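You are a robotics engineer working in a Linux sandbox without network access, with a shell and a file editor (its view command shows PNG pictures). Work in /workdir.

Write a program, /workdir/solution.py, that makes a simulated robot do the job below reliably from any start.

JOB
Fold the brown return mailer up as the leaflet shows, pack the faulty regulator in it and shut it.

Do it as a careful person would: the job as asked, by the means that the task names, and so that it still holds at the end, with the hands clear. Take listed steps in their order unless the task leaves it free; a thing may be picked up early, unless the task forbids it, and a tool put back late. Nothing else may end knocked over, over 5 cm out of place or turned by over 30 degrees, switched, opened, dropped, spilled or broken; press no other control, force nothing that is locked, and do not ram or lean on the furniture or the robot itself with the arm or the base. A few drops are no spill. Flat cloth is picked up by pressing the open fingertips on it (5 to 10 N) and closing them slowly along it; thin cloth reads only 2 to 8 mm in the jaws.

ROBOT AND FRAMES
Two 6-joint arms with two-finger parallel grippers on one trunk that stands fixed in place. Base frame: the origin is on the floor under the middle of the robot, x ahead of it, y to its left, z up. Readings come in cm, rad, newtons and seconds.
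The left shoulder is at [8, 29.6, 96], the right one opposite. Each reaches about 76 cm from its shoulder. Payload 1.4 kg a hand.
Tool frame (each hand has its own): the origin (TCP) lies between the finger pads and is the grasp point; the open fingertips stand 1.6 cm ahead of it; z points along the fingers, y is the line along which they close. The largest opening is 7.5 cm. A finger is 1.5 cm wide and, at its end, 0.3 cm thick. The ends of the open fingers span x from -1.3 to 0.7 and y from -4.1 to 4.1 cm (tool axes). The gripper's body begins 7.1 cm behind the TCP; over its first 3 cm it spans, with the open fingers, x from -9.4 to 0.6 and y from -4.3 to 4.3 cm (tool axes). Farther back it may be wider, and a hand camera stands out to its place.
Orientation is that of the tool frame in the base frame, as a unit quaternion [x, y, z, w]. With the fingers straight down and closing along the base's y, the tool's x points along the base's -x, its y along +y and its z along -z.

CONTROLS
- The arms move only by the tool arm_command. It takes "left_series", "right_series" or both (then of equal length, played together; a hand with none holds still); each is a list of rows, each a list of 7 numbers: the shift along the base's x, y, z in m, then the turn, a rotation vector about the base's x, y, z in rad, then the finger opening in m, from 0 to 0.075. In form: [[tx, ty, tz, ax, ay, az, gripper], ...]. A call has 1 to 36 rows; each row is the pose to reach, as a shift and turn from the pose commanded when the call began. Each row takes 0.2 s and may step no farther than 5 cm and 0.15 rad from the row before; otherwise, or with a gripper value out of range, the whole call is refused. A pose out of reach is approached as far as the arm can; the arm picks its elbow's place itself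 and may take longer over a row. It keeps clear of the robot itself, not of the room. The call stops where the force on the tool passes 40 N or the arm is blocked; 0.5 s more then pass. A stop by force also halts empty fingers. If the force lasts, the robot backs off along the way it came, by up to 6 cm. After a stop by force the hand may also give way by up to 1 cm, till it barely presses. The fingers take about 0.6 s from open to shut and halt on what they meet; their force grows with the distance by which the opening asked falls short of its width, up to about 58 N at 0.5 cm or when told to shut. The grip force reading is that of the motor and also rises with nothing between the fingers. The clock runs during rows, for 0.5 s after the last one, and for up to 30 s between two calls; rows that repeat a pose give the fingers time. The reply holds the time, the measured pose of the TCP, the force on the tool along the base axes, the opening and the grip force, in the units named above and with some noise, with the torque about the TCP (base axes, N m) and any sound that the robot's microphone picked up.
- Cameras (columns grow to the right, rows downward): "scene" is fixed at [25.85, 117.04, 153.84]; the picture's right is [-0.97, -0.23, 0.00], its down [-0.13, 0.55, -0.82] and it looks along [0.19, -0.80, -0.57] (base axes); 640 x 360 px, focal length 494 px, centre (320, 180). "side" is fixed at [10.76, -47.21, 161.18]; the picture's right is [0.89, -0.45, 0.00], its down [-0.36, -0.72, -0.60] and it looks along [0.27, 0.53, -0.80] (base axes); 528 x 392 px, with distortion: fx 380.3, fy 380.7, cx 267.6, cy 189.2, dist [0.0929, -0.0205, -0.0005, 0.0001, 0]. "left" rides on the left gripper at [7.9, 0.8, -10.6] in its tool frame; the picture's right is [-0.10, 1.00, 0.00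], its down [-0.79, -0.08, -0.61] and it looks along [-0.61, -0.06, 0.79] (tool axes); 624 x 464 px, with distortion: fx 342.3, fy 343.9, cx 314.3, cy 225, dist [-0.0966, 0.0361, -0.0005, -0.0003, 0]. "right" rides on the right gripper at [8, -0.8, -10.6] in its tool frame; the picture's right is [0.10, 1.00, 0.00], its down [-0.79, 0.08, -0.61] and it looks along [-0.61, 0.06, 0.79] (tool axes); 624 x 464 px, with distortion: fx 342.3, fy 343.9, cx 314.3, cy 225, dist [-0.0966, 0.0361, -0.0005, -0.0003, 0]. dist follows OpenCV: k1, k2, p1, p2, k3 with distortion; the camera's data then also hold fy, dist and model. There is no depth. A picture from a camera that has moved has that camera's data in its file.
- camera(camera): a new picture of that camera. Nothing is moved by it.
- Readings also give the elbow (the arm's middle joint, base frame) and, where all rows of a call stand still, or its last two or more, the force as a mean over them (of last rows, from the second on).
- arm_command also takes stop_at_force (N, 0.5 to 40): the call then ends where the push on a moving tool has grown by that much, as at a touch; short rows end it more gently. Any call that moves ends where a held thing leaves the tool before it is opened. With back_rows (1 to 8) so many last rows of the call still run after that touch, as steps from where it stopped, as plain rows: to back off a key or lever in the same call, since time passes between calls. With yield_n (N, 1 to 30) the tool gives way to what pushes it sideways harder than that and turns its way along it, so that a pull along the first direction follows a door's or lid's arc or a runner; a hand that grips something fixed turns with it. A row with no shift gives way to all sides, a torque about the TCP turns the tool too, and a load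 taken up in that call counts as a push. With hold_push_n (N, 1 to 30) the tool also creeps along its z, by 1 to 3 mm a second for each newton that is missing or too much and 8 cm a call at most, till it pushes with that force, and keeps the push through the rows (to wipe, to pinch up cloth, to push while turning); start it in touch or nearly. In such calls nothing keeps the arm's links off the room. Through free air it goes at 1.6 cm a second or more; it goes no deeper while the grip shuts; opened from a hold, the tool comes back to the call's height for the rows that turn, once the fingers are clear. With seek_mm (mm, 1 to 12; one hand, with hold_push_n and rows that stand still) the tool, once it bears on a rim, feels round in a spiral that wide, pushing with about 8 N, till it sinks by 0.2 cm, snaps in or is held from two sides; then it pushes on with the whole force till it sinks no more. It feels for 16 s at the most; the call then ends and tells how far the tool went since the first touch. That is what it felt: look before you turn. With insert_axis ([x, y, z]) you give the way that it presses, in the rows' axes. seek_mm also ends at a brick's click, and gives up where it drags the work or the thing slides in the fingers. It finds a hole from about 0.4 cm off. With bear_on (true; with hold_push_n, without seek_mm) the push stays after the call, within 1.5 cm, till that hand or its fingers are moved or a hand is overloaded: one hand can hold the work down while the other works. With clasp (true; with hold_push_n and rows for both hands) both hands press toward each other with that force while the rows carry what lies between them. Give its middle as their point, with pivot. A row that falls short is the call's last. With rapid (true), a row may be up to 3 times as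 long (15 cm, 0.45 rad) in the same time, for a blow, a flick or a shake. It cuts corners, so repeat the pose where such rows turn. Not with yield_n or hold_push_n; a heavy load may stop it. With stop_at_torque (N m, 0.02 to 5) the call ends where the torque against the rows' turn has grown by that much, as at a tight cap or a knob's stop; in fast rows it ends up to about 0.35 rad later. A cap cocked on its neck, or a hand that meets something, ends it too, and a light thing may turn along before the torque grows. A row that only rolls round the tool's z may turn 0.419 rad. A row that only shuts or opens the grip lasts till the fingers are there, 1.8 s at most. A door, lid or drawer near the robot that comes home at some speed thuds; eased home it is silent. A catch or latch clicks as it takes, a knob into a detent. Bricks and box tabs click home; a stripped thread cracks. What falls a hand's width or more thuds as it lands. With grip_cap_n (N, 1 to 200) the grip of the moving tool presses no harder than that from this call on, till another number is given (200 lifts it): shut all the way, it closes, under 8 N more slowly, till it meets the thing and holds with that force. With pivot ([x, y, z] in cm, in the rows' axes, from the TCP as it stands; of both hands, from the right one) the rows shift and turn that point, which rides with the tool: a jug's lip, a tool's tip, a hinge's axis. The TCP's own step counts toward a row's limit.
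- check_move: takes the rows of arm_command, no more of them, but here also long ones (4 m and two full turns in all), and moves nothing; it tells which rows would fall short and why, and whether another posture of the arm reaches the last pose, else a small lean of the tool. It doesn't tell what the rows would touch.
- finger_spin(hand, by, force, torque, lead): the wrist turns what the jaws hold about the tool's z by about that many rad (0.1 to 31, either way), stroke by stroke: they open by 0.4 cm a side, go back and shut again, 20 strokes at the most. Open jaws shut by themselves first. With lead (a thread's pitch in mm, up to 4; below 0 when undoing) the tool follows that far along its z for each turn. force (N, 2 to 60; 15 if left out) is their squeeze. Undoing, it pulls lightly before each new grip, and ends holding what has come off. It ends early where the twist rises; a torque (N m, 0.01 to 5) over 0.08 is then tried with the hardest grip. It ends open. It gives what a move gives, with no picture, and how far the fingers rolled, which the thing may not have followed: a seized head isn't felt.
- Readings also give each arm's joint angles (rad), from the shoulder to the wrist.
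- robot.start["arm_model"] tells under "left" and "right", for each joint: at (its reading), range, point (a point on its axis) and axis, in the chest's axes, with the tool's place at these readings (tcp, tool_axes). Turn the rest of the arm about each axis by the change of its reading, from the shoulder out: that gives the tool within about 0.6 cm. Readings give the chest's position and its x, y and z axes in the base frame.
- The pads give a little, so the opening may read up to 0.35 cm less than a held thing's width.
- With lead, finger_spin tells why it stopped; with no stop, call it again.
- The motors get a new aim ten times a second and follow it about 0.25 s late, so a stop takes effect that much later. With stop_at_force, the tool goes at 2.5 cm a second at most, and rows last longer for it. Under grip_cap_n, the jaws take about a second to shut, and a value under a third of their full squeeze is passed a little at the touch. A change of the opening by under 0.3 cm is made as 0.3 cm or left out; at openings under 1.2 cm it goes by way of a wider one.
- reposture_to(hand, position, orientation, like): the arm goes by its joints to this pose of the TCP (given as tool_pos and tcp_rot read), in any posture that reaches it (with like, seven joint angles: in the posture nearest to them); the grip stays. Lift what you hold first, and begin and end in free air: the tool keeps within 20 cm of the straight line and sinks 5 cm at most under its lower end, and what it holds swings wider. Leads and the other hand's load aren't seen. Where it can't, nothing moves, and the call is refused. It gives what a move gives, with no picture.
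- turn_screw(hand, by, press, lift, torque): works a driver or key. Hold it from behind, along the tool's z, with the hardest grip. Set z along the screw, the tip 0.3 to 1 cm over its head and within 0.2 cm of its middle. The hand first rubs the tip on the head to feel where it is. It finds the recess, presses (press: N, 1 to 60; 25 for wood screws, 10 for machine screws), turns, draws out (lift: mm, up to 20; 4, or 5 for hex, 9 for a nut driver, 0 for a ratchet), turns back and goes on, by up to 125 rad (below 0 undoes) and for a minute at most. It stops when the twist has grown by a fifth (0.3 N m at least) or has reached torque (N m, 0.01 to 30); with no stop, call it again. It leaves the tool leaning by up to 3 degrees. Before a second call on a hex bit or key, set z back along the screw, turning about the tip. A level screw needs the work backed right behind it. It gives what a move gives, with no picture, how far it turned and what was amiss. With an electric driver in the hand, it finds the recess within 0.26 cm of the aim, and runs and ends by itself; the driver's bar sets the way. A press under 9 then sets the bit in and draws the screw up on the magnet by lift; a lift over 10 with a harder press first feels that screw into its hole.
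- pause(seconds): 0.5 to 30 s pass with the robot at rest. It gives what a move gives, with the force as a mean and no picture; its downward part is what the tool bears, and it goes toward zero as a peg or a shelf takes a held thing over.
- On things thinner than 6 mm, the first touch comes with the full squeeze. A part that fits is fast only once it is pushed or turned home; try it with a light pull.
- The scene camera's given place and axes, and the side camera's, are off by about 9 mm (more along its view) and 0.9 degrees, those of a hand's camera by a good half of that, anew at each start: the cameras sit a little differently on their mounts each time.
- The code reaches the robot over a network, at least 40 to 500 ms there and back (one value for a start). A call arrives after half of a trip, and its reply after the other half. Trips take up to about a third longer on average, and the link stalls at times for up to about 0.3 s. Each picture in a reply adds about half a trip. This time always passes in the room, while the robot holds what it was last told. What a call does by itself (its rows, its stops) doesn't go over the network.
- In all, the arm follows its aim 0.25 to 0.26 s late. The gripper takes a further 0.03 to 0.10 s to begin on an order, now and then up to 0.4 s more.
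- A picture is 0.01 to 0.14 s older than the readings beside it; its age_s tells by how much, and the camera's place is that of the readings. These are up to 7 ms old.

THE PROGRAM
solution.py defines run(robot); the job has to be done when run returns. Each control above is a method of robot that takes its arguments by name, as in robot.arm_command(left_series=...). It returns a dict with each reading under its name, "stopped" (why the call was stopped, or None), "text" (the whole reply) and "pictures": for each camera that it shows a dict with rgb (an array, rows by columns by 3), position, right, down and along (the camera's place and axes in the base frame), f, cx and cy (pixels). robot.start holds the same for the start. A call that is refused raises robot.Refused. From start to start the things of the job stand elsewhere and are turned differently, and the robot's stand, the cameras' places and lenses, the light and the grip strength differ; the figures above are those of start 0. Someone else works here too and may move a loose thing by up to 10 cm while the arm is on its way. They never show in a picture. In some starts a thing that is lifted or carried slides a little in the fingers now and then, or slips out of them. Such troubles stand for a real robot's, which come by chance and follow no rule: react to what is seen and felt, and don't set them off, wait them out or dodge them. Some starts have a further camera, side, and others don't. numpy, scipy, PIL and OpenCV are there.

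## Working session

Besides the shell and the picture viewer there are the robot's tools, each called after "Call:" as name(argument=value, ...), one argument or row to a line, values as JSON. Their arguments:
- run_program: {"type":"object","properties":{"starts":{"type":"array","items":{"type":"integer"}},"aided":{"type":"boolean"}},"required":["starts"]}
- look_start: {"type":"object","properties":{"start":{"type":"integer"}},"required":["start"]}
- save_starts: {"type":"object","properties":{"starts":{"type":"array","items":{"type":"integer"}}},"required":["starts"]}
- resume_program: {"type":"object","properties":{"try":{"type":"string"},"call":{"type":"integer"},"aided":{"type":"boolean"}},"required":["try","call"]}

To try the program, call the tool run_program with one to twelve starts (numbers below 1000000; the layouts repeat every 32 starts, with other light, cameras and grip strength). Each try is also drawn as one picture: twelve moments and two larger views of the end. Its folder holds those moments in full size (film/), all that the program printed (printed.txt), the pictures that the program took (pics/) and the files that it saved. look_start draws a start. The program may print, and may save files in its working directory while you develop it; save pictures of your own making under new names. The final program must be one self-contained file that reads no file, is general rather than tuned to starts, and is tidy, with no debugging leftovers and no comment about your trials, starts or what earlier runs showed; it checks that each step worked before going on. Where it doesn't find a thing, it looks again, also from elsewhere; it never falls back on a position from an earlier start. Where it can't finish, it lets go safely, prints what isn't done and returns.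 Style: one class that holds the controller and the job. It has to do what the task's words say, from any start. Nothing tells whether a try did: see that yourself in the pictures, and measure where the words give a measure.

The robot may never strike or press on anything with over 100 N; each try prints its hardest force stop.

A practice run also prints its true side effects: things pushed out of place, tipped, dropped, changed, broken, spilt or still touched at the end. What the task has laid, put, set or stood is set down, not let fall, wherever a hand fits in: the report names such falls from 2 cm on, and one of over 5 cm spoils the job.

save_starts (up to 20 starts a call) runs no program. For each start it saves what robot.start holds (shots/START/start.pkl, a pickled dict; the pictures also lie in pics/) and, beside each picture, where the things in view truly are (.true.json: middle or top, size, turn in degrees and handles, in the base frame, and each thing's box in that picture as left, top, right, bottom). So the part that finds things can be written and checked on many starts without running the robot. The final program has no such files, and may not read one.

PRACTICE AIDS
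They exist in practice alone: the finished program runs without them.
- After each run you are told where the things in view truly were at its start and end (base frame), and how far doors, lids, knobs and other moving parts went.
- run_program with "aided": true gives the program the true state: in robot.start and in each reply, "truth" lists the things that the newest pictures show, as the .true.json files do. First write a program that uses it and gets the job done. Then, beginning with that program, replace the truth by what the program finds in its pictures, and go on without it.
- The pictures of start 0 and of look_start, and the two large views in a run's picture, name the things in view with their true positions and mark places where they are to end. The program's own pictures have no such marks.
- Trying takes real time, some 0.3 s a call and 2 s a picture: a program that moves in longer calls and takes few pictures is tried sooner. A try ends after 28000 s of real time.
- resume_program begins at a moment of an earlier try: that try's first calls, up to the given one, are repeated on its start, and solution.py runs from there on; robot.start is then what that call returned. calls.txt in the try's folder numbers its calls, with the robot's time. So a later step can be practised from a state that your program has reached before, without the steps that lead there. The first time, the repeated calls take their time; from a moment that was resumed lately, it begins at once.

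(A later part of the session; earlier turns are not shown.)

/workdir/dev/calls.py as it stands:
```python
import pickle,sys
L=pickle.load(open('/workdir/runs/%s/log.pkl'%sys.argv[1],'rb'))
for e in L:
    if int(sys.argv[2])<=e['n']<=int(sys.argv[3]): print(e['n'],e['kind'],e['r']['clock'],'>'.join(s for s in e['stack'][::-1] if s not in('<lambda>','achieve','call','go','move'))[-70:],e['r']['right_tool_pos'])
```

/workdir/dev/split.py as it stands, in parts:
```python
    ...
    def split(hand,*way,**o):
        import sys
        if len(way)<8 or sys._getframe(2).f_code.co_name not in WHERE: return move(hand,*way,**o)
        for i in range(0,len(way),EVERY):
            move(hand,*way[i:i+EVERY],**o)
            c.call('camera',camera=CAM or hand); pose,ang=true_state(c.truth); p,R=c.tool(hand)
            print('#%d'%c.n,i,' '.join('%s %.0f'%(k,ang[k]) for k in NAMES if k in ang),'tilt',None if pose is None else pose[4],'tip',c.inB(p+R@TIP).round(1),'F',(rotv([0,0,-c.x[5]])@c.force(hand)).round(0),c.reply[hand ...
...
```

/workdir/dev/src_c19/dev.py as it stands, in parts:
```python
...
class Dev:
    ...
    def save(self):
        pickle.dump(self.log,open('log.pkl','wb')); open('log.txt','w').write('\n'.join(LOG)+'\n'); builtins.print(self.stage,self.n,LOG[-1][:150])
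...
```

View /tmp/endm.png

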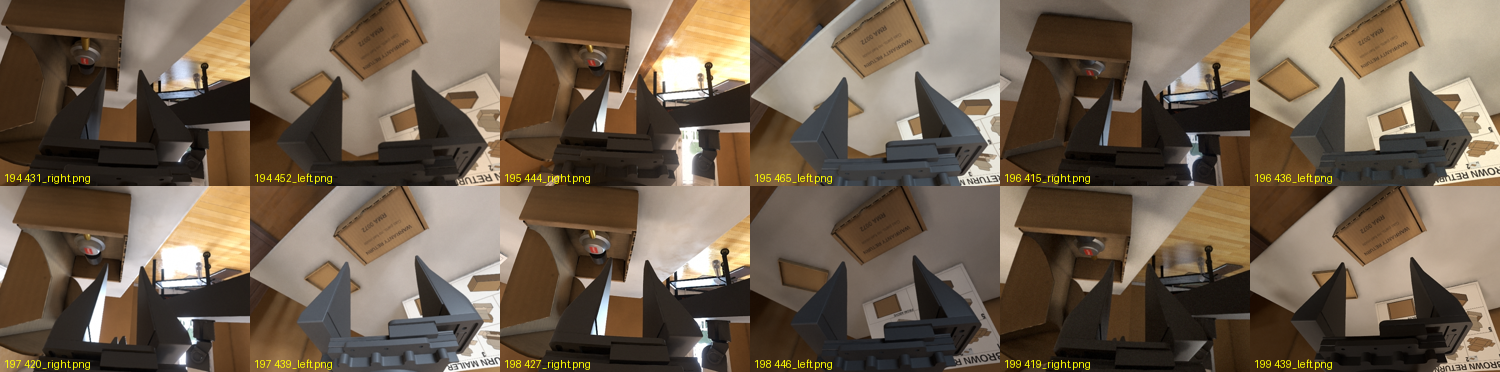

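Call:
run_program(
  starts=[200,201,202,203,204,205],
)

```text
start 200: the program ran to its end; ended at 953 s after 356 calls; force stops 0; side effects: rp tray a was pushed out of place; picture: runs/165_start200/film.png
truly, at the start (base frame, cm): brown return mailer middle [53.7, 15.4, 74.1], turned 26.0 degrees; faulty regulator middle [60.4, -29.6, 76.0], turned -99.0 degrees; brown return mailer inside top [53.5, 15.8, 74.3], turned 26.0 degrees; brown return mailer tuck flap middle [43.1, 37.2, 74.1], turned to -0.0 degrees (shut 90.0, open 0.0); brown return mailer left lid wing middle [37.3, 25.9, 74.1], turned to 0.0 degrees (shut 90.0, open 0.0); brown return mailer lid middle [46.5, 30.2, 74.1], turned to -0.0 degrees (shut 90.0, open 0.0); brown return mailer right lid wing middle [55.5, 34.8, 74.1], turned to 0.0 degrees (shut 90.0, open 0.0); brown return mailer left back ear middle [39.8, 17.7, 74.1], turned to 0.0 degrees (shut 90.0, open 0.0); brown return mailer back wall middle [50.1, 22.9, 74.1], turned to -0.0 degrees (shut 90.0, open 0.0)
truly, at the end (base frame, cm): brown return mailer middle [45.4, 12.4, 74.1], turned -87.0 degrees; faulty regulator middle [59.2, -13.1, 75.6], turned -164.0 degrees; brown return mailer inside top [45.8, 12.4, 74.3], turned -87.0 degrees; brown return mailer left lid wing middle [50.7, 22.8, 85.1], turned to 0.1 degrees (shut 90.0, open 0.0); brown return mailer left wall top middle [45.0, 21.4, 79.4], turned to 93.3 degrees (shut 90.0, open 0.0); brown return mailer left front ear middle [41.8, 21.2, 76.7], turned to 89.5 degrees (shut 90.0, open 0.0); brown return mailer left outer wall middle [45.0, 21.7, 76.8], turned to 89.5 degrees (shut 90.0, open 0.0); brown return mailer left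 inner wall middle [45.0, 21.0, 76.8], turned to 85.9 degrees (shut 90.0, open 0.0); brown return mailer left back ear middle [48.1, 21.5, 76.7], turned to 89.5 degrees (shut 90.0, open 0.0); brown return mailer tuck flap middle [50.6, 12.6, 92.6], turned to 19.0 degrees (shut 90.0, open 0.0); brown return mailer front wall middle [39.8, 12.1, 76.8], turned to 89.9 degrees (shut 90.0, open 0.0); regulator tray middle [65.2, -31.6, 74.7], turned -121.0 degrees; brown return mailer lid middle [51.2, 12.7, 84.9], turned to -1.2 degrees (shut 90.0, open 0.0)
truly, parts that move: brown return mailer tuck flap turns from 90 (shut) to 0 (open) degrees: -0 at the start, -0 to 20.1 on the way, 19 at the end; brown return mailer left lid wing turns from 90 (shut) to 0 (open) degrees: 0 at the start, 0 to 0.2 on the way, 0.1 at the end; brown return mailer lid turns from 90 (shut) to 0 (open) degrees: -0 at the start, -11.1 to 21.4 on the way, -1.2 at the end; brown return mailer right lid wing turns from 90 (shut) to 0 (open) degrees: 0 at the start, -0.2 to 0.2 on the way, -0.2 at the end; brown return mailer left back ear turns from 90 (shut) to 0 (open) degrees: 0 at the start, -56 to 152.6 on the way, 89.5 at the end; brown return mailer back wall turns from 90 (shut) to 0 (open) degrees: -0 at the start, -0.1 to 153.9 on the way, 90 at the end; brown return mailer left outer wall turns from 90 (shut) to 0 (open) degrees: -0 at the start, -0.1 to 90.4 on the way, 89.5 at the end; brown return mailer left wall top turns from 90 (shut) to 0 (open) degrees: -0 at the start, -0 to 98.6 on the way, 93.3 at the end
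Trouble while packing the regulator: stopped in row 11 (right hand): the held thing left the tool; the commanded pose is now the measured one
Trouble while packing the regulator: the fingers did not take the regulator by its body
Trouble while packing the regulator: the fingers did not take the regulator by its body
Trouble while packing the regulator: the fingers did not take the regulator by its body
Not done: packing the regulator, and all that comes after it.

start 201: the program ran to its end; ended at 1169 s after 421 calls; force stops 0; side effects: none; picture: runs/165_start201/film.png
truly, at the start (base frame, cm): brown return mailer middle [48.3, 3.3, 74.1], turned -52.0 degrees; faulty regulator middle [40.3, -33.1, 76.0], turned -159.0 degrees; brown return mailer inside top [48.6, 3.5, 74.3], turned -52.0 degrees; regulator tray middle [40.7, -33.0, 74.7], turned -159.0 degrees; brown return mailer left inner wall middle [37.2, 17.4, 74.1], turned to 0.0 degrees (shut 90.0, open 0.0); brown return mailer left lid wing middle [55.0, 21.5, 74.1], turned to 0.0 degrees (shut 90.0, open 0.0); brown return mailer left back ear middle [47.6, 17.4, 74.1], turned to 0.0 degrees (shut 90.0, open 0.0); brown return mailer left wall top middle [39.0, 15.1, 74.1], turned to 0.0 degrees (shut 90.0, open 0.0); brown return mailer left outer wall middle [40.8, 12.7, 74.1], turned to -0.0 degrees (shut 90.0, open 0.0)
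truly, at the end (base frame, cm): brown return mailer middle [42.6, 11.3, 74.1], turned -87.0 degrees; faulty regulator middle [43.3, 10.9, 75.9], turned -88.0 degrees; brown return mailer inside top [43.0, 11.3, 74.3], turned -87.0 degrees; regulator tray middle [40.7, -33.0, 74.7], turned -159.0 degrees; brown return mailer left wall top middle [42.1, 20.3, 79.4], turned to 91.4 degrees (shut 90.0, open 0.0); brown return mailer left front ear middle [38.9, 20.1, 76.7], turned to 89.5 degrees (shut 90.0, open 0.0); brown return mailer left outer wall middle [42.1, 20.6, 76.8], turned to 89.5 degrees (shut 90.0, open 0.0); brown return mailer left inner wall middle [42.1, 19.9, 76.8], turned to 87.8 degrees (shut 90.0, open 0.0); brown return mailer left lid wing middle [42.1, 19.4, 77.3], turned to 90.7 degrees (shut 90.0, open 0.0); brown return mailer left back ear middle [45.2, 20.5, 76.6], turned to 89.5 degrees (shut 90.0, open 0.0); brown return mailer front wall middle [36.9, 11.0, 76.8], turned to 89.1 degrees (shut 90.0, open 0.0); brown return mailer lid middle [42.6, 11.3, 79.2], turned to 91.0 degrees (shut 90.0, open 0.0); brown return mailer tuck flap middle [37.2, 11.0, 76.7], turned to 88.5 degrees (shut 90.0, open 0.0); brown return mailer back wall middle [48.2, 11.6, 76.8], turned to 91.4 degrees (shut 90.0, open 0.0)
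truly, parts that move: brown return mailer left inner wall turns from 90 (shut) to 0 (open) degrees: 0 at the start, 0 to 111.6 on the way, 87.8 at the end; brown return mailer left lid wing turns from 90 (shut) to 0 (open) degrees: 0 at the start, 0 to 152.3 on the way, 90.7 at the end; brown return mailer left back ear turns from 90 (shut) to 0 (open) degrees: 0 at the start, -52.4 to 144.2 on the way, 89.5 at the end; brown return mailer left wall top turns from 90 (shut) to 0 (open) degrees: 0 at the start, -0.1 to 98.5 on the way, 91.4 at the end; brown return mailer left outer wall turns from 90 (shut) to 0 (open) degrees: -0 at the start, -0 to 90.5 on the way, 89.5 at the end; brown return mailer left front ear turns from 90 (shut) to 0 (open) degrees: -0 at the start, -0 to 166.9 on the way, 89.5 at the end; brown return mailer front wall turns from 90 (shut) to 0 (open) degrees: 0 at the start, 0 to 96 on the way, 89.1 at the end; brown return mailer back wall turns from 90 (shut) to 0 (open) degrees: -0 at the start, -0.1 to 152.8 on the way, 91.4 at the end
The regulator is packed and the mailer is shut.

start 202: the program ran to its end; ended at 1203 s after 422 calls; force stops 0; side effects: none; picture: runs/165_start202/film.png
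truly, at the start (base frame, cm): brown return mailer middle [33.7, 23.0, 74.1], turned -105.0 degrees; faulty regulator middle [50.1, -14.2, 76.0], turned 149.0 degrees; brown return mailer inside top [34.1, 22.9, 74.3], turned -105.0 degrees; brown return mailer left outer wall middle [36.7, 34.6, 74.1], turned to -0.0 degrees (shut 90.0, open 0.0); brown return mailer front wall middle [25.7, 25.1, 74.1], turned to 0.0 degrees (shut 90.0, open 0.0); brown return mailer back wall middle [41.7, 20.8, 74.1], turned to -0.0 degrees (shut 90.0, open 0.0); brown return mailer left front ear middle [28.7, 36.1, 74.1], turned to -0.0 degrees (shut 90.0, open 0.0); brown return mailer left wall top middle [37.5, 37.5, 74.1], turned to 0.0 degrees (shut 90.0, open 0.0); brown return mailer left back ear middle [44.5, 32.0, 74.1], turned to 0.0 degrees (shut 90.0, open 0.0); brown return mailer left inner wall middle [38.2, 40.3, 74.1], turned to 0.0 degrees (shut 90.0, open 0.0); brown return mailer right outer wall middle [30.6, 11.4, 74.1], turned to -0.0 degrees (shut 90.0, open 0.0); brown return mailer lid middle [49.6, 18.8, 74.1], turned to -0.0 degrees (shut 90.0, open 0.0); brown return mailer right front ear middle [22.9, 13.9, 74.1], turned to -0.0 degrees (shut 90.0, open 0.0); brown return mailer right back ear middle [38.7, 9.8, 74.1], turned to 0.0 degrees (shut 90.0, open 0.0); brown return mailer left lid wing middle [52.3, 28.5, 74.1], turned to 0.0 degrees (shut 90.0, open 0.0); brown return mailer right wall top middle [29.9, 8.5, 74.1], turned to 0.0 degrees (shut 90.0, open 0.0)
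truly, at the end (base frame, cm): brown return mailer middle [40.1, 11.7, 74.1], turned -87.0 degrees; faulty regulator middle [40.2, 10.5, 75.9], turned -95.0 degrees; brown return mailer inside top [40.5, 11.7, 74.3], turned -87.0 degrees; brown return mailer left wall top middle [39.6, 20.7, 79.4], turned to 92.4 degrees (shut 90.0, open 0.0); brown return mailer left front ear middle [36.4, 20.5, 76.7], turned to 89.5 degrees (shut 90.0, open 0.0); brown return mailer left outer wall middle [39.6, 21.1, 76.8], turned to 89.5 degrees (shut 90.0, open 0.0); brown return mailer left inner wall middle [39.6, 20.3, 76.8], turned to 86.8 degrees (shut 90.0, open 0.0); brown return mailer left lid wing middle [39.6, 19.8, 77.3], turned to 93.1 degrees (shut 90.0, open 0.0); brown return mailer left back ear middle [42.7, 20.9, 76.6], turned to 89.5 degrees (shut 90.0, open 0.0); regulator tray middle [50.4, -14.4, 74.7], turned 149.0 degrees; brown return mailer lid middle [40.1, 11.7, 79.2], turned to 91.0 degrees (shut 90.0, open 0.0); brown return mailer front wall middle [34.4, 11.4, 76.8], turned to 89.1 degrees (shut 90.0, open 0.0); brown return mailer tuck flap middle [34.7, 11.4, 76.7], turned to 88.5 degrees (shut 90.0, open 0.0); brown return mailer back wall middle [45.7, 12.0, 76.8], turned to 91.4 degrees (shut 90.0, open 0.0)
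truly, parts that move: brown return mailer left outer wall turns from 90 (shut) to 0 (open) degrees: -0 at the start, -0 to 90.5 on the way, 89.5 at the end; brown return mailer front wall turns from 90 (shut) to 0 (open) degrees: 0 at the start, 0 to 98 on the way, 89.1 at the end; brown return mailer back wall turns from 90 (shut) to 0 (open) degrees: -0 at the start, -0.1 to 151.6 on the way, 91.4 at the end; brown return mailer left front ear turns from 90 (shut) to 0 (open) degrees: -0 at the start, -0 to 167.1 on the way, 89.5 at the end; brown return mailer left wall top turns from 90 (shut) to 0 (open) degrees: 0 at the start, 0 to 98.3 on the way, 92.4 at the end; brown return mailer left back ear turns from 90 (shut) to 0 (open) degrees: 0 at the start, -48.2 to 145.2 on the way, 89.5 at the end; brown return mailer left inner wall turns from 90 (shut) to 0 (open) degrees: 0 at the start, 0 to 101.9 on the way, 86.8 at the end; brown return mailer right outer wall turns from 90 (shut) to 0 (open) degrees: -0 at the start, -0.1 to 90 on the way, 89.5 at the end
Trouble while packing the regulator: stopped in row 5 (right hand): the held thing left the tool; the commanded pose is now the measured one
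The regulator is packed and the mailer is shut.

start 203: the program ran to its end; ended at 1196 s after 435 calls; force stops 0; side effects: none; picture: runs/165_start203/film.png
truly, at the start (base frame, cm): brown return mailer middle [45.9, 22.5, 74.1], turned -142.0 degrees; faulty regulator middle [48.7, -15.6, 76.0], turned 88.0 degrees; brown return mailer inside top [46.1, 22.2, 74.3], turned -142.0 degrees; brown return mailer right front ear middle [31.8, 22.0, 74.1], turned to -0.0 degrees (shut 90.0, open 0.0); brown return mailer right outer wall middle [36.3, 15.2, 74.1], turned to -0.0 degrees (shut 90.0, open 0.0); brown return mailer right wall top middle [34.0, 13.4, 74.1], turned to 0.0 degrees (shut 90.0, open 0.0); brown return mailer right inner wall middle [31.7, 11.6, 74.1], turned to 0.0 degrees (shut 90.0, open 0.0); brown return mailer front wall middle [40.8, 29.1, 74.1], turned to 0.0 degrees (shut 90.0, open 0.0); brown return mailer right back ear middle [41.8, 9.1, 74.1], turned to 0.0 degrees (shut 90.0, open 0.0); brown return mailer back wall middle [50.9, 16.0, 74.1], turned to -0.0 degrees (shut 90.0, open 0.0); brown return mailer left front ear middle [50.0, 36.0, 74.1], turned to -0.0 degrees (shut 90.0, open 0.0); brown return mailer left outer wall middle [55.4, 29.9, 74.1], turned to -0.0 degrees (shut 90.0, open 0.0); brown return mailer right lid wing middle [47.9, 3.2, 74.1], turned to 0.0 degrees (shut 90.0, open 0.0); brown return mailer lid middle [55.9, 9.5, 74.1], turned to -0.0 degrees (shut 90.0, open 0.0); brown return mailer left wall top middle [57.7, 31.7, 74.1], turned to 0.0 degrees (shut 90.0, open 0.0); brown return mailer left back ear middle [59.9, 23.1, 74.1], turned to 0.0 degrees (shut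 90.0, open 0.0)
truly, at the end (base frame, cm): brown return mailer middle [40.0, 11.8, 74.1], turned -87.0 degrees; faulty regulator middle [40.6, 12.1, 75.9], turned 95.0 degrees; brown return mailer inside top [40.4, 11.8, 74.3], turned -87.0 degrees; brown return mailer left wall top middle [39.5, 20.8, 79.4], turned to 92.2 degrees (shut 90.0, open 0.0); brown return mailer left front ear middle [36.3, 20.6, 76.7], turned to 89.5 degrees (shut 90.0, open 0.0); brown return mailer left outer wall middle [39.5, 21.1, 76.8], turned to 89.5 degrees (shut 90.0, open 0.0); brown return mailer left inner wall middle [39.5, 20.4, 76.8], turned to 87.1 degrees (shut 90.0, open 0.0); brown return mailer left lid wing middle [39.6, 19.9, 77.3], turned to 91.8 degrees (shut 90.0, open 0.0); brown return mailer left back ear middle [42.6, 20.9, 76.6], turned to 89.5 degrees (shut 90.0, open 0.0); regulator tray middle [48.7, -16.0, 74.7], turned 88.0 degrees; brown return mailer lid middle [40.0, 11.8, 79.2], turned to 91.0 degrees (shut 90.0, open 0.0); brown return mailer front wall middle [34.3, 11.5, 76.8], turned to 89.1 degrees (shut 90.0, open 0.0); brown return mailer tuck flap middle [34.6, 11.5, 76.7], turned to 88.5 degrees (shut 90.0, open 0.0); brown return mailer back wall middle [45.6, 12.0, 76.8], turned to 91.4 degrees (shut 90.0, open 0.0)
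truly, parts that move: brown return mailer right front ear turns from 90 (shut) to 0 (open) degrees: -0 at the start, -0 to 158.2 on the way, 89.5 at the end; brown return mailer right outer wall turns from 90 (shut) to 0 (open) degrees: -0 at the start, -0 to 90 on the way, 89.5 at the end; brown return mailer right wall top turns from 90 (shut) to 0 (open) degrees: 0 at the start, 0 to 98.1 on the way, 92.8 at the end; brown return mailer right inner wall turns from 90 (shut) to 0 (open) degrees: 0 at the start, 0 to 110.3 on the way, 86.5 at the end; brown return mailer front wall turns from 90 (shut) to 0 (open) degrees: 0 at the start, 0 to 100.8 on the way, 89.1 at the end; brown return mailer right back ear turns from 90 (shut) to 0 (open) degrees: 0 at the start, -56.1 to 153.3 on the way, 89.5 at the end; brown return mailer back wall turns from 90 (shut) to 0 (open) degrees: -0 at the start, -0.1 to 153.9 on the way, 91.4 at the end; brown return mailer left front ear turns from 90 (shut) to 0 (open) degrees: -0 at the start, -0.1 to 166.9 on the way, 89.5 at the end
The regulator is packed and the mailer is shut.

start 204: the program ran to its end; ended at 1105 s after 406 calls; force stops 0; side effects: none; picture: runs/165_start204/film.png
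truly, at the start (base frame, cm): brown return mailer middle [49.6, 24.8, 74.1], turned -58.0 degrees; faulty regulator middle [53.1, -13.1, 76.0], turned 22.0 degrees; brown return mailer inside top [49.9, 25.0, 74.3], turned -58.0 degrees; brown return mailer left front ear middle [36.6, 30.3, 74.1], turned to -0.0 degrees (shut 90.0, open 0.0); brown return mailer front wall middle [42.5, 20.5, 74.1], turned to 0.0 degrees (shut 90.0, open 0.0); brown return mailer left outer wall middle [43.3, 35.0, 74.1], turned to -0.0 degrees (shut 90.0, open 0.0); brown return mailer left wall top middle [41.7, 37.6, 74.1], turned to 0.0 degrees (shut 90.0, open 0.0); brown return mailer left inner wall middle [40.2, 40.1, 74.1], turned to 0.0 degrees (shut 90.0, open 0.0); brown return mailer right front ear middle [48.6, 10.8, 74.1], turned to -0.0 degrees (shut 90.0, open 0.0); brown return mailer left back ear middle [50.5, 38.9, 74.1], turned to 0.0 degrees (shut 90.0, open 0.0); brown return mailer back wall middle [56.6, 29.2, 74.1], turned to -0.0 degrees (shut 90.0, open 0.0); brown return mailer right outer wall middle [55.9, 14.6, 74.1], turned to -0.0 degrees (shut 90.0, open 0.0); brown return mailer right wall top middle [57.4, 12.1, 74.1], turned to 0.0 degrees (shut 90.0, open 0.0); brown return mailer right inner wall middle [59.0, 9.6, 74.1], turned to 0.0 degrees (shut 90.0, open 0.0); brown return mailer right back ear middle [62.5, 19.4, 74.1], turned to 0.0 degrees (shut 90.0, open 0.0); brown return mailer left lid wing middle [58.3, 42.1, 74.1], turned to 0.0 degrees (shut 90.0, open 0.0)
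truly, at the end (base frame, cm): brown return mailer middle [40.8, 11.2, 74.1], turned -91.0 degrees; faulty regulator middle [41.5, 11.7, 75.9], turned 92.0 degrees; brown return mailer inside top [41.2, 11.2, 74.3], turned -91.0 degrees; brown return mailer left wall top middle [40.9, 20.3, 79.5], turned to 89.8 degrees (shut 90.0, open 0.0); brown return mailer left front ear middle [37.7, 20.3, 76.7], turned to 89.5 degrees (shut 90.0, open 0.0); brown return mailer left outer wall middle [40.9, 20.6, 76.8], turned to 89.5 degrees (shut 90.0, open 0.0); brown return mailer left inner wall middle [40.9, 19.9, 76.9], turned to 89.4 degrees (shut 90.0, open 0.0); brown return mailer left lid wing middle [40.9, 19.4, 77.3], turned to 90.9 degrees (shut 90.0, open 0.0); brown return mailer left back ear middle [44.0, 20.2, 76.6], turned to 89.5 degrees (shut 90.0, open 0.0); brown return mailer front wall middle [35.1, 11.3, 76.8], turned to 89.1 degrees (shut 90.0, open 0.0); brown return mailer tuck flap middle [35.4, 11.3, 76.7], turned to 88.5 degrees (shut 90.0, open 0.0); brown return mailer lid middle [40.8, 11.2, 79.2], turned to 91.0 degrees (shut 90.0, open 0.0); regulator tray middle [52.7, -13.2, 74.7], turned 22.0 degrees; brown return mailer back wall middle [46.4, 11.2, 76.8], turned to 91.4 degrees (shut 90.0, open 0.0)
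truly, parts that move: brown return mailer left front ear turns from 90 (shut) to 0 (open) degrees: -0 at the start, -0 to 167.1 on the way, 89.5 at the end; brown return mailer front wall turns from 90 (shut) to 0 (open) degrees: 0 at the start, 0 to 95.2 on the way, 89.1 at the end; brown return mailer left outer wall turns from 90 (shut) to 0 (open) degrees: -0 at the start, -0.2 to 90.5 on the way, 89.5 at the end; brown return mailer left wall top turns from 90 (shut) to 0 (open) degrees: 0 at the start, 0 to 98.3 on the way, 89.8 at the end; brown return mailer left inner wall turns from 90 (shut) to 0 (open) degrees: 0 at the start, 0 to 111 on the way, 89.4 at the end; brown return mailer right front ear turns from 90 (shut) to 0 (open) degrees: -0 at the start, -0 to 152.8 on the way, 89.5 at the end; brown return mailer left back ear turns from 90 (shut) to 0 (open) degrees: 0 at the start, -54.8 to 146.4 on the way, 89.5 at the end; brown return mailer back wall turns from 90 (shut) to 0 (open) degrees: -0 at the start, -0.1 to 153.5 on the way, 91.4 at the end
The regulator is packed and the mailer is shut.

start 205: the program ran to its end; ended at 995 s after 374 calls; force stops 0; side effects: none; picture: runs/165_start205/film.png
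truly, at the start (base frame, cm): brown return mailer middle [38.5, 23.9, 74.1], turned -32.0 degrees; faulty regulator middle [43.9, -10.5, 76.0], turned 131.0 degrees; brown return mailer inside top [38.7, 24.2, 74.3], turned -32.0 degrees; brown return mailer left back ear middle [33.2, 36.9, 74.1], turned to 0.0 degrees (shut 90.0, open 0.0); brown return mailer left outer wall middle [28.4, 30.3, 74.1], turned to -0.0 degrees (shut 90.0, open 0.0); brown return mailer left wall top middle [25.8, 31.8, 74.1], turned to 0.0 degrees (shut 90.0, open 0.0); brown return mailer left inner wall middle [23.3, 33.4, 74.1], turned to 0.0 degrees (shut 90.0, open 0.0); brown return mailer left lid wing middle [38.8, 43.3, 74.1], turned to 0.0 degrees (shut 90.0, open 0.0); brown return mailer back wall middle [42.9, 30.9, 74.1], turned to -0.0 degrees (shut 90.0, open 0.0); brown return mailer left front ear middle [24.5, 23.1, 74.1], turned to -0.0 degrees (shut 90.0, open 0.0); brown return mailer lid middle [47.3, 37.8, 74.1], turned to -0.0 degrees (shut 90.0, open 0.0); brown return mailer front wall middle [34.1, 16.9, 74.1], turned to 0.0 degrees (shut 90.0, open 0.0); brown return mailer tuck flap middle [51.4, 44.4, 74.1], turned to -0.0 degrees (shut 90.0, open 0.0); brown return mailer right back ear middle [52.6, 24.7, 74.1], turned to 0.0 degrees (shut 90.0, open 0.0); brown return mailer right lid wing middle [55.9, 32.5, 74.1], turned to 0.0 degrees (shut 90.0, open 0.0); brown return mailer right outer wall middle [48.7, 17.5, 74.1], turned to -0.0 degrees (shut 90.0, open 0.0)
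truly, at the end (base frame, cm): brown return mailer middle [41.1, 11.2, 74.1], turned -87.0 degrees; faulty regulator middle [41.5, 12.2, 75.9], turned 84.0 degrees; brown return mailer inside top [41.5, 11.3, 74.3], turned -87.0 degrees; brown return mailer left wall top middle [40.6, 20.2, 79.4], turned to 92.3 degrees (shut 90.0, open 0.0); brown return mailer left front ear middle [37.3, 20.0, 76.7], turned to 89.5 degrees (shut 90.0, open 0.0); brown return mailer left outer wall middle [40.5, 20.6, 76.8], turned to 89.5 degrees (shut 90.0, open 0.0); brown return mailer left inner wall middle [40.6, 19.9, 76.8], turned to 86.9 degrees (shut 90.0, open 0.0); brown return mailer left lid wing middle [40.6, 19.3, 77.3], turned to 92.8 degrees (shut 90.0, open 0.0); brown return mailer left back ear middle [43.7, 20.4, 76.6], turned to 89.5 degrees (shut 90.0, open 0.0); regulator tray middle [44.1, -10.8, 74.7], turned 131.0 degrees; brown return mailer lid middle [41.1, 11.2, 79.2], turned to 91.1 degrees (shut 90.0, open 0.0); brown return mailer front wall middle [35.4, 10.9, 76.8], turned to 89.1 degrees (shut 90.0, open 0.0); brown return mailer tuck flap middle [35.7, 10.9, 76.7], turned to 88.5 degrees (shut 90.0, open 0.0); brown return mailer back wall middle [46.7, 11.6, 76.8], turned to 91.3 degrees (shut 90.0, open 0.0)
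truly, parts that move: brown return mailer left back ear turns from 90 (shut) to 0 (open) degrees: 0 at the start, -48.3 to 149.4 on the way, 89.5 at the end; brown return mailer left outer wall turns from 90 (shut) to 0 (open) degrees: -0 at the start, -0 to 90.5 on the way, 89.5 at the end; brown return mailer left wall top turns from 90 (shut) to 0 (open) degrees: 0 at the start, 0 to 98.4 on the way, 92.3 at the end; brown return mailer left inner wall turns from 90 (shut) to 0 (open) degrees: 0 at the start, 0 to 110.9 on the way, 86.9 at the end; brown return mailer left lid wing turns from 90 (shut) to 0 (open) degrees: 0 at the start, 0 to 156 on the way, 92.8 at the end; brown return mailer back wall turns from 90 (shut) to 0 (open) degrees: -0 at the start, -0.1 to 151.7 on the way, 91.3 at the end; brown return mailer left front ear turns from 90 (shut) to 0 (open) degrees: -0 at the start, -0 to 167.2 on the way, 89.5 at the end; brown return mailer lid turns from 90 (shut) to 0 (open) degrees: -0 at the start, -9.6 to 91.1 on the way, 91.1 at the end
The regulator is packed and the mailer is shut.
```

```bash
cd /workdir && cat runs/165_start200/printed.txt; ls runs/165_start200 runs/165_start200/film; ls runs/165_start200/pics | tail -30; python3 dev/calls.py 165_start200 290 356
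```

```text
Trouble while packing the regulator: stopped in row 11 (right hand): the held thing left the tool; the commanded pose is now the measured one
Trouble while packing the regulator: the fingers did not take the regulator by its body
Trouble while packing the regulator: the fingers did not take the regulator by its body
Trouble while packing the regulator: the fingers did not take the regulator by its body
Not done: packing the regulator, and all that comes after it.
runs/165_start200:
calls.txt
film
film.png
pics
printed.txt
solution.py

runs/165_start200/film:
00_0s.png
01_35s.png
02_64s.png
03_109s.png
04_140s.png
05_198s.png
06_262s.png
07_408s.png
08_507s.png
09_696s.png
10_816s.png
11_953s.png
348_left.json
348_left.png
352_right.json
352_right.png
355_right.json
355_right.png
359_right.json
359_right.png
362_right.json
362_right.png
369_left.json
369_left.png
373_right.json
373_right.png
376_right.json
376_right.png
379_right.json
379_right.png
382_right.json
382_right.png
390_left.json
390_left.png
394_right.json
394_right.png
397_right.json
397_right.png
400_right.json
400_right.png
403_right.json
403_right.pngTraceback (most recent call last):
  File "/workdir/dev/calls.py", line 2, in <module>
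    L=pickle.load(open('/workdir/runs/%s/log.pkl'%sys.argv[1],'rb'))
                  ~~~~^^^^^^^^^^^^^^^^^^^^^^^^^^^^^^^^^^^^^^^^^^^^^
FileNotFoundError: [Errno 2] No such file or directory: '/workdir/runs/165_start200/log.pkl'
```

View /workdir/runs/165_start200/film.png

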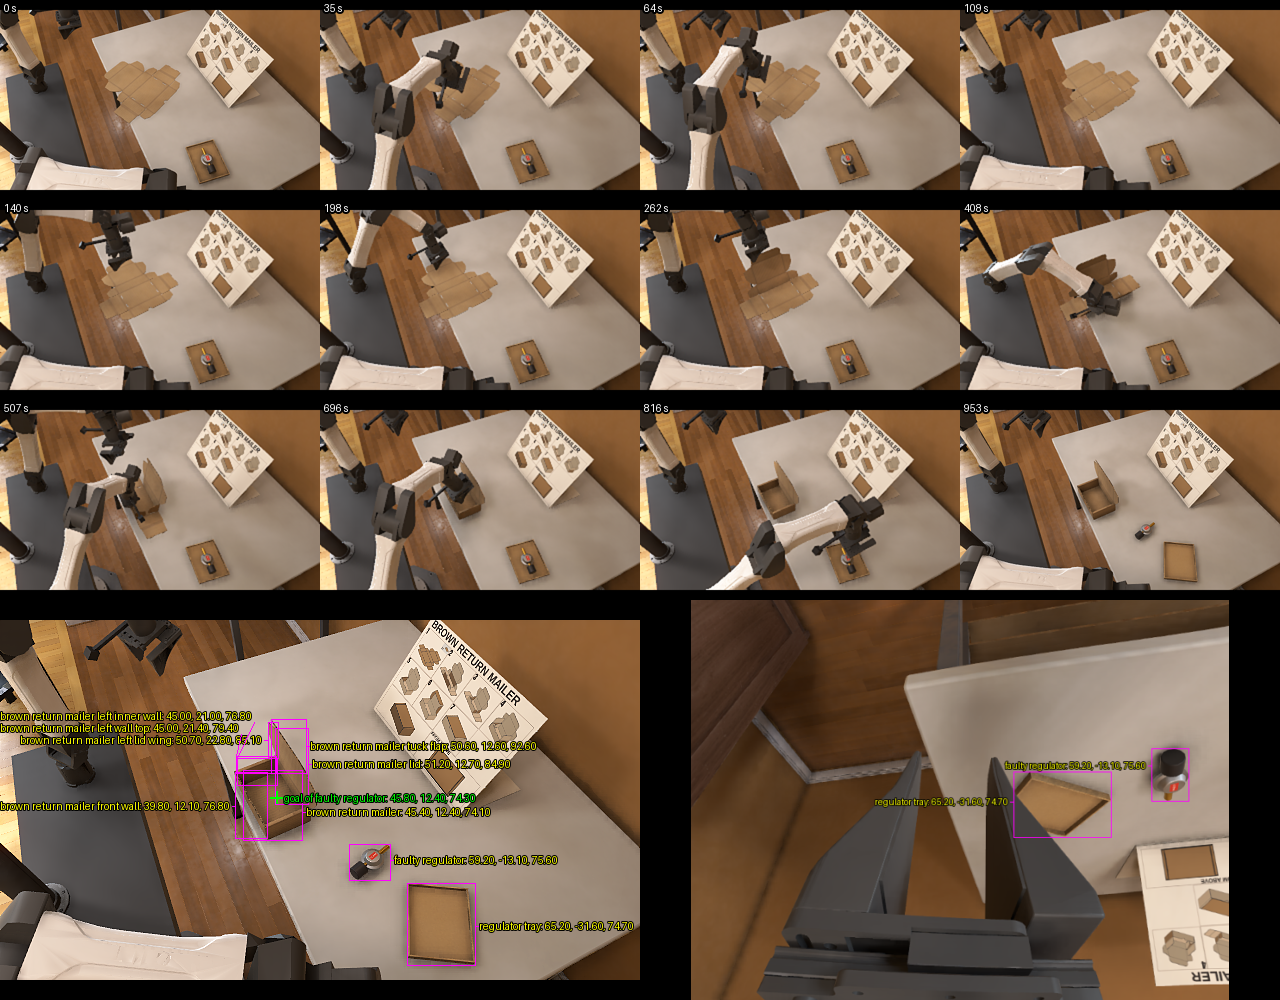

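```bash
cd /workdir && grep -n "def " src/job.py | sed -n 1,200p
```

```text
16:def finger(side, opening):
21:def backed_off(pose, by):
25:def shifted(pose, *by):
29:def change_of(begin, end):
37:    def do_job(self):
64:    def achieve(self, task, work, done=None, **creases):
90:    def fold(self, name, wanted, least, work, *arguments):
95:    def withdraw(self):
106:    def angle(self, name):
109:    def locked(self, side):
112:    def panel(self, name, **angles):
121:    def on_panel(self, name, point, **angles):
125:    def placed(self, poses, stand=None):
132:    def at(self, *point):
135:    def off(self, stand):
140:    def survey(self):
157:    def find_mailer(self, **creases):
173:    def calibrate(self, views):
186:    def find_regulator(self, *likely):
205:    def overview(self, hand, target=(0, 2, 5), **guesses):
211:    def take_stock(self, *names):
224:    def approach(self, hand, make, moving=None, pinch=False, **options):
235:    def park(self, hand):
240:    def lift_off(self, hand, by=7):
245:    def release(self, hand):
257:    def room(self, stands, points):
264:    def first_stand(self):
270:    def second_stand(self):
281:    def lay_out(self, within=2.2):
290:    def next_stroke(self, goal, shortest=4.5):
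303:    def first_legs(self, goal):
320:    def pressing_pose(self, hand, place, height=0.0, force=0.0):
327:    def finger_paths(self, change):
344:    def drag(self, change, paths, force=7):
373:    def peel_tuck(self, hand='left', upto=48):
377:        def pose(roll, opening, height=0.0, push=0 * UP, span=5.7):
391:    def pin_floor(self, hand, place, turn, force=18):
398:    def behind_back_wall(self, a, radius=4.45, lean=55, force=0.0):
403:    def push_back_wall(self, poses, pinned, ending, seconds, **guesses):
421:    def raise_back_wall(self):
423:        def poses():
434:    def fold_back_wall(self):
436:        def poses():
444:    def front_grip(self, hand, a, pitch, reach=2.0, opening=0.0, press=0.0):
451:    def check_pinch(self, hand):
456:    def carried(self, pose, goal):
463:    def hold_tuck(self, hand):
467:        def poses():
478:    def tipped(self, holder, pivot, axis, angle):
483:    def raise_front_wall(self):
487:        def pose(a, reach=2.3, opening=0.0, press=0.0):
490:        def poses():
516:    def hold_front(self, hand, pitch=25, upright=89.3):
527:        def poses():
547:    def fold_ear(self, wall, side):
550:        def pose(a, behind=0.0):
559:        def poses():
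575:    def square_back_wall(self, side):
579:        def pose(a, behind=0.0):
583:        def poses():
592:    def lock_side(self, side):
601:    def roll_in(self, side):
606:        def pose(a, bend, opening=0.0, force=3.0, behind=0.0, reach=3.0):
612:        def behind_outer(a, behind=0.0):
616:        def astride(opening, height, force=0.0):
619:        def poses():
659:    def get_under(self, side, beside, under):
671:    def press_ridge(self, side):
682:    def regulator_in_mailer(self):
686:    def packed(self):
689:    def regulator_grips(self, hand):
691:        def grips(turned, skew, twist, pitch):
695:        def rating(choice):
705:    def regulator_way(self, take, put):
717:    def pack(self, hand='right'):
727:    def carry_regulator(self, hand):
755:    def flap_grip(self, side, name, point, pitch, a, out=0.0, opening=0.0):
761:    def fold_tuck(self, side='R', turned=84):
765:        def grip(*where):
768:        def press(a, opening=3.2, force=0.0):
772:        def poses():
790:    def start_wing(self, side, peak=72):
793:        def grip(*where):
796:        def poses():
810:    def fold_wing(self, side):
815:        def pose(a, behind=0.0, slack=0.0, force=0.0):
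822:        def poses():
837:    def back_stop(self, side):
845:    def reopen_lid(self, side):
849:        def pose(lid, tuck, ahead=0.0):
853:        def poses():
865:    def shut_lid(self, side='L', x=4.5):
869:        def pose(lid, tuck, slack=0.0, force=0.0):
877:        def on_lid(a, lean, force):
881:        def poses():
```

```bash
cd /workdir && sed -n 37,105p src/job.py; sed -n 186,204p src/job.py; sed -n 682,754p src/job.py
```

```text
    def do_job(self):
        try:
            self.achieve('finding the blank and the regulator', self.survey)
            self.achieve('laying the blank out', self.lay_out)
            self.achieve('measuring the arms against the blank', lambda: self.calibrate(CALIBRATION_VIEWS))
            self.fold('tuck', 11, 9, self.peel_tuck)
            self.fold('back', 35, 28, self.raise_back_wall)
            self.fold('back', 80, 70, self.fold_back_wall)
            self.fold('front', 48, 42, self.raise_front_wall)
            for side in 'RL':
                for wall in ('front', 'back'):
                    self.fold(wall + 'ear' + side, 80, 65, self.fold_ear, wall, side)
            for side in 'RL':
                self.clicks = 0
                self.achieve('rolling in a side wall', lambda: self.lock_side(side), lambda: self.locked(side),
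                             **{'outer' + side: 50, 'top' + side: 50, 'inner' + side: 50})
            self.achieve('packing the regulator', self.pack, self.packed)
            self.fold('tuck', 58, 50, self.fold_tuck)
            for side in 'RL':
                self.fold('wing' + side, 25, 20, self.start_wing, side)
                self.fold('wing' + side, 83, 78, self.fold_wing, side)
            self.achieve('shutting the lid', self.shut_lid, lambda: self.angle('lid') > 84, lid=55, tuck=60)
            print('The regulator is packed and the mailer is shut.')
        except Hitch as task:
            print(f'Not done: {task}, and all that comes after it.')
        self.withdraw()

    def achieve(self, task, work, done=None, **creases):
        """Work until it is done; after a hitch, get clear and look anew at the mailer and at the creases, which may be left so."""
        upset = False
        print('==', self.stage, task, self.n)  # DEV
        for self.attempt in range(ATTEMPTS):
            try:
                if upset:
                    self.withdraw()
                    self.unsettle(6)
                    self.find_mailer(**creases)
                    if creases:
                        self.take_stock(*creases)
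                    upset = False
                self.before = self.x.copy()
                if not (done and done()):
                    work()
                if not done or done():
                    return
                print('   not yet', task, [round(self.angle(name)) for name in creases])  # DEV
                upset = self.attempt > 0
            except self.troubles as hitch:
                print(f'Trouble while {task}: {hitch}')
                self.trouble()  # DEV
                upset = True
        raise Hitch(task)

    def fold(self, name, wanted, least, work, *arguments):
        """Work a crease until it rests at the wanted angle; with each attempt a smaller one will do."""
        self.achieve(f'folding the crease "{name}"', lambda: work(*arguments),
                     lambda: self.angle(name) >= np.interp(self.attempt, [0, ATTEMPTS - 1], [wanted, least]), **{name: wanted})

    def withdraw(self):
        """Let go of everything and park both hands."""
        for hand in sorted(HANDS, key=lambda hand: hand == self.holder):
            for step in (self.release, self.park):
                try:
                    step(hand)
                except self.troubles as hitch:
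                    print(f'Trouble while withdrawing the {hand} hand: {hitch}')

    # ---- the mailer's frame: x along the floor, y toward the lid, z up from the table

    def find_regulator(self, *likely):
        """Look for the regulator, first at the likely places and then all over the table, and again from close above."""
        for place in [*likely, *SEARCH_PLACES]:
            hand = 'right' if place[1] < 30 else 'left'
            try:
                pic = self.look_from_afar(hand, vec(*place, TABLE + 2), 36)
                self.note_table_edge(pic)
                found = self.find_label(pic)
                if found is not None:
                    found = self.find_label(self.look_from_afar(hand, vec(*found[:2], LABEL_HEIGHT), 22, pitch=-8))
            except Hitch:
                continue
            if found is not None:
                self.regulator = found
                self.obstacles['regulator'] = vec(*found[:2] - 4, TABLE), vec(*found[:2] + 4, TABLE + 3.8)
                self.compare_regulator()  # DEV
                return
        raise Hitch('the regulator is not to be seen')

    def regulator_in_mailer(self):
        x, y, turn = change_of(self.x[STAND], self.regulator)
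        return np.r_[vec(x, y) @ rotv(self.x[5] * UP)[:2, :2], wrap(2 * deg(turn)) / 2]

    def packed(self):
        return (np.abs(self.regulator_in_mailer() - (0, 0.4, 0)) < (1.8, 1.9, 35)).all()

    def regulator_grips(self, hand):
        """Poses for taking the regulator across its round body and for setting it down, chosen for their reach and room."""
        def grips(turned, skew, twist, pitch):
            return (Pose(vec(*self.regulator[:2], TABLE + 1.3), down(deg(self.regulator[2]) + turned + skew, pitch), 7.5),
                    Pose(vec(0, -0.3, 1.17), down(180 + skew - twist, pitch)))

        def rating(choice):
            take, put = grips(*choice)
            poses = [take, backed_off(take, 8), *self.placed([put, shifted(put, 0, -1, CARRY_HEIGHT)])]
            q, margin = self.inverse(hand, np.array([p.place - p.turn @ TIP for p in poses]), np.array([p.turn for p in poses]))
            gaps = [self.clearance(hand, *where).min()
                    for where in ((q[2:], 6.5, FINGER_ENDS), (q, 6.5, WHOLE_HAND), (q[:2], 7.5, FINGERS))]
            reach = np.interp(margin.min(), [-1, 0.14, 0.3], [-2.3, 0, 0.02])
            return reach + np.minimum(gaps, (1, 3, 3)) @ (0.15, 0.06, 0.06) - 0.004 * choice[2]
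        return grips(*max(lattice([0, 180], [-25, -12, 0, 12, 25], [0, 10, 20], [20, 30, 40]), key=rating))

    def regulator_way(self, take, put):
        """The regulator is carried low, and rises only to pass over the wall."""
        (x, y, _), over = self.regulator_in_mailer(), shifted(put, 0, -1, CARRY_HEIGHT)
        if abs(x) < 9 and abs(y) < 5.6:
            lift, across = 1, []
        elif x < 17:
            lift, across = CARRY_HEIGHT, [over]
        else:
            lift, across = 3, [shifted(put, 17, -1, 3.1), shifted(over, 17, 0, 0), over]
        poses = [backed_off(take, 3), take, shifted(take, 0, 0, lift)._replace(opening=0)]
        return poses + self.placed(across + [shifted(put, 0, 0, 2), put._replace(push=-4 * UP), shifted(put, 0, -1, 6.5)])

    def pack(self, hand='right'):
        self.withdraw()
        self.overview(hand)
        self.find_regulator(self.regulator[:2], self.x[:2])
        if not self.packed():
            self.carry_regulator(hand)
            self.find_regulator(self.x[:2])
        del self.obstacles['regulator']
        self.overview(hand)

    def carry_regulator(self, hand):
        unmoved = False
        for _ in range(3):
            (take, put), aimed = self.regulator_grips(hand), self.regulator[:2]
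            self.travel(hand, self.plan(hand, [backed_off(take, 8)], None, True)[0])
            found = self.find_label(self.picture(hand))
            print('   label', found, self.regulator)  # DEV
            if unmoved or found is not None and np.linalg.norm(found[:2] - aimed) < 1.2:
                break
            self.find_regulator(aimed)
            unmoved = np.linalg.norm(self.regulator[:2] - aimed) < 1
        else:
            raise Hitch('the regulator keeps moving')
        del self.obstacles['regulator']
        near, at, *way, laid, clear = self.plan(hand, self.regulator_way(take, put), None, True)
        self.move(hand, near, at, at, step=1.5)
        self.move(hand, *[(None, None, 0)] * 4)
        print('   grip', self.reply[hand + '_width'])  # DEV
        if not 4.5 < self.reply[hand + '_width'] < 5.6:
            raise Hitch('the fingers did not take the regulator by its body')
        self.move(hand, *way, carrying=True, step=2.5, turn=0.1)
        self.peek(hand)  # DEV
        self.move(hand, laid, laid, step=0.6, carrying=True)
        p, R = self.read(hand)
        self.move(hand, *[(p, R, 6.6)] * 4, (p + 2 * UP, R, 6.6), (*clear[:2], 6.6), step=1.5)

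    # ---- the lid
```

```bash
cd /workdir && sed -n 288,357p runs/165_start200/calls.txt | cut -c1-220
```

```text
288 820.3 s arm_command
289 821.7 s pause
290 822.0 s camera
291 824.9 s arm_command
292 826.7 s arm_command
293 830.2 s arm_command
294 833.6 s arm_command
295 834.6 s reposture_to
296 837.6 s arm_command
297 838.7 s reposture_to
298 840.2 s pause
299 840.5 s camera
300 844.0 s arm_command
301 848.7 s arm_command
302 850.1 s pause
303 850.5 s camera
304 854.3 s arm_command
305 855.7 s pause
306 856.0 s camera
307 858.1 s arm_command
308 859.5 s pause
309 859.8 s camera
310 863.1 s arm_command
311 864.5 s pause
312 864.9 s camera
313 867.7 s arm_command
314 870.0 s arm_command
315 872.6 s arm_command
316 875.6 s arm_command
317 878.7 s arm_command
318 880.1 s pause
319 880.5 s camera
320 883.8 s arm_command
321 888.3 s arm_command
322 889.8 s pause
323 890.1 s camera
324 893.4 s arm_command
325 894.8 s pause
326 895.1 s camera
327 897.3 s arm_command
328 898.7 s pause
329 899.1 s camera
330 901.8 s arm_command
331 903.3 s pause
332 903.7 s camera
333 906.3 s arm_command
334 908.5 s arm_command
335 911.3 s arm_command
336 914.2 s arm_command
337 917.2 s arm_command
338 918.7 s pause
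339 919.1 s camera
340 922.5 s arm_command
341 926.9 s arm_command
342 928.4 s pause
343 928.7 s camera
344 932.0 s arm_command
345 933.4 s pause
346 933.8 s camera
347 936.0 s arm_command
348 937.5 s pause
349 937.9 s camera
350 940.9 s arm_command
351 942.4 s pause
352 942.7 s camera
353 945.3 s arm_command
354 947.4 s arm_command
355 950.0 s arm_command
356 953.1 s arm_command
```

```bash
cd /workdir && ls runs/165_start200/pics/*.png | tail -22; sed -n 270,290p runs/165_start200/calls.txt; python3 - <<'E'
from PIL import Image, ImageDraw
import glob
fs=sorted(glob.glob('/workdir/runs/165_start200/pics/*.png'))[-20:]
W,H=374,278
im=Image.new('RGB',(W*5,H*4))
for i,f in enumerate(fs):
    p=Image.open(f).convert('RGB').resize((W,H)); ImageDraw.Draw(p).text((4,4),f.split('/')[-1],fill='yellow')
    im.paste(p,(i%5*W,i//5*H))
im.save('/tmp/m.png')
E
```

```text
runs/165_start200/pics/304_left.png
runs/165_start200/pics/317_left.png
runs/165_start200/pics/325_right.png
runs/165_start200/pics/329_right.png
runs/165_start200/pics/332_right.png
runs/165_start200/pics/336_right.png
runs/165_start200/pics/339_right.png
runs/165_start200/pics/348_left.png
runs/165_start200/pics/352_right.png
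runs/165_start200/pics/355_right.png
runs/165_start200/pics/359_right.png
runs/165_start200/pics/362_right.png
runs/165_start200/pics/369_left.png
runs/165_start200/pics/373_right.png
runs/165_start200/pics/376_right.png
runs/165_start200/pics/379_right.png
runs/165_start200/pics/382_right.png
runs/165_start200/pics/390_left.png
runs/165_start200/pics/394_right.png
runs/165_start200/pics/397_right.png
runs/165_start200/pics/400_right.png
runs/165_start200/pics/403_right.png
270 770.5 s camera
271 775.2 s arm_command
272 786.1 s pause
273 789.3 s arm_command
274 792.0 s arm_command
275 794.9 s arm_command
276 796.3 s pause
277 796.7 s camera
278 801.4 s arm_command
279 805.9 s arm_command
280 807.3 s pause
281 807.7 s camera
282 811.1 s arm_command
283 812.6 s pause
284 813.0 s camera
285 814.7 s arm_command
286 816.2 s pause
287 816.5 s camera
288 820.3 s arm_command
289 821.7 s pause
290 822.0 s camera
```

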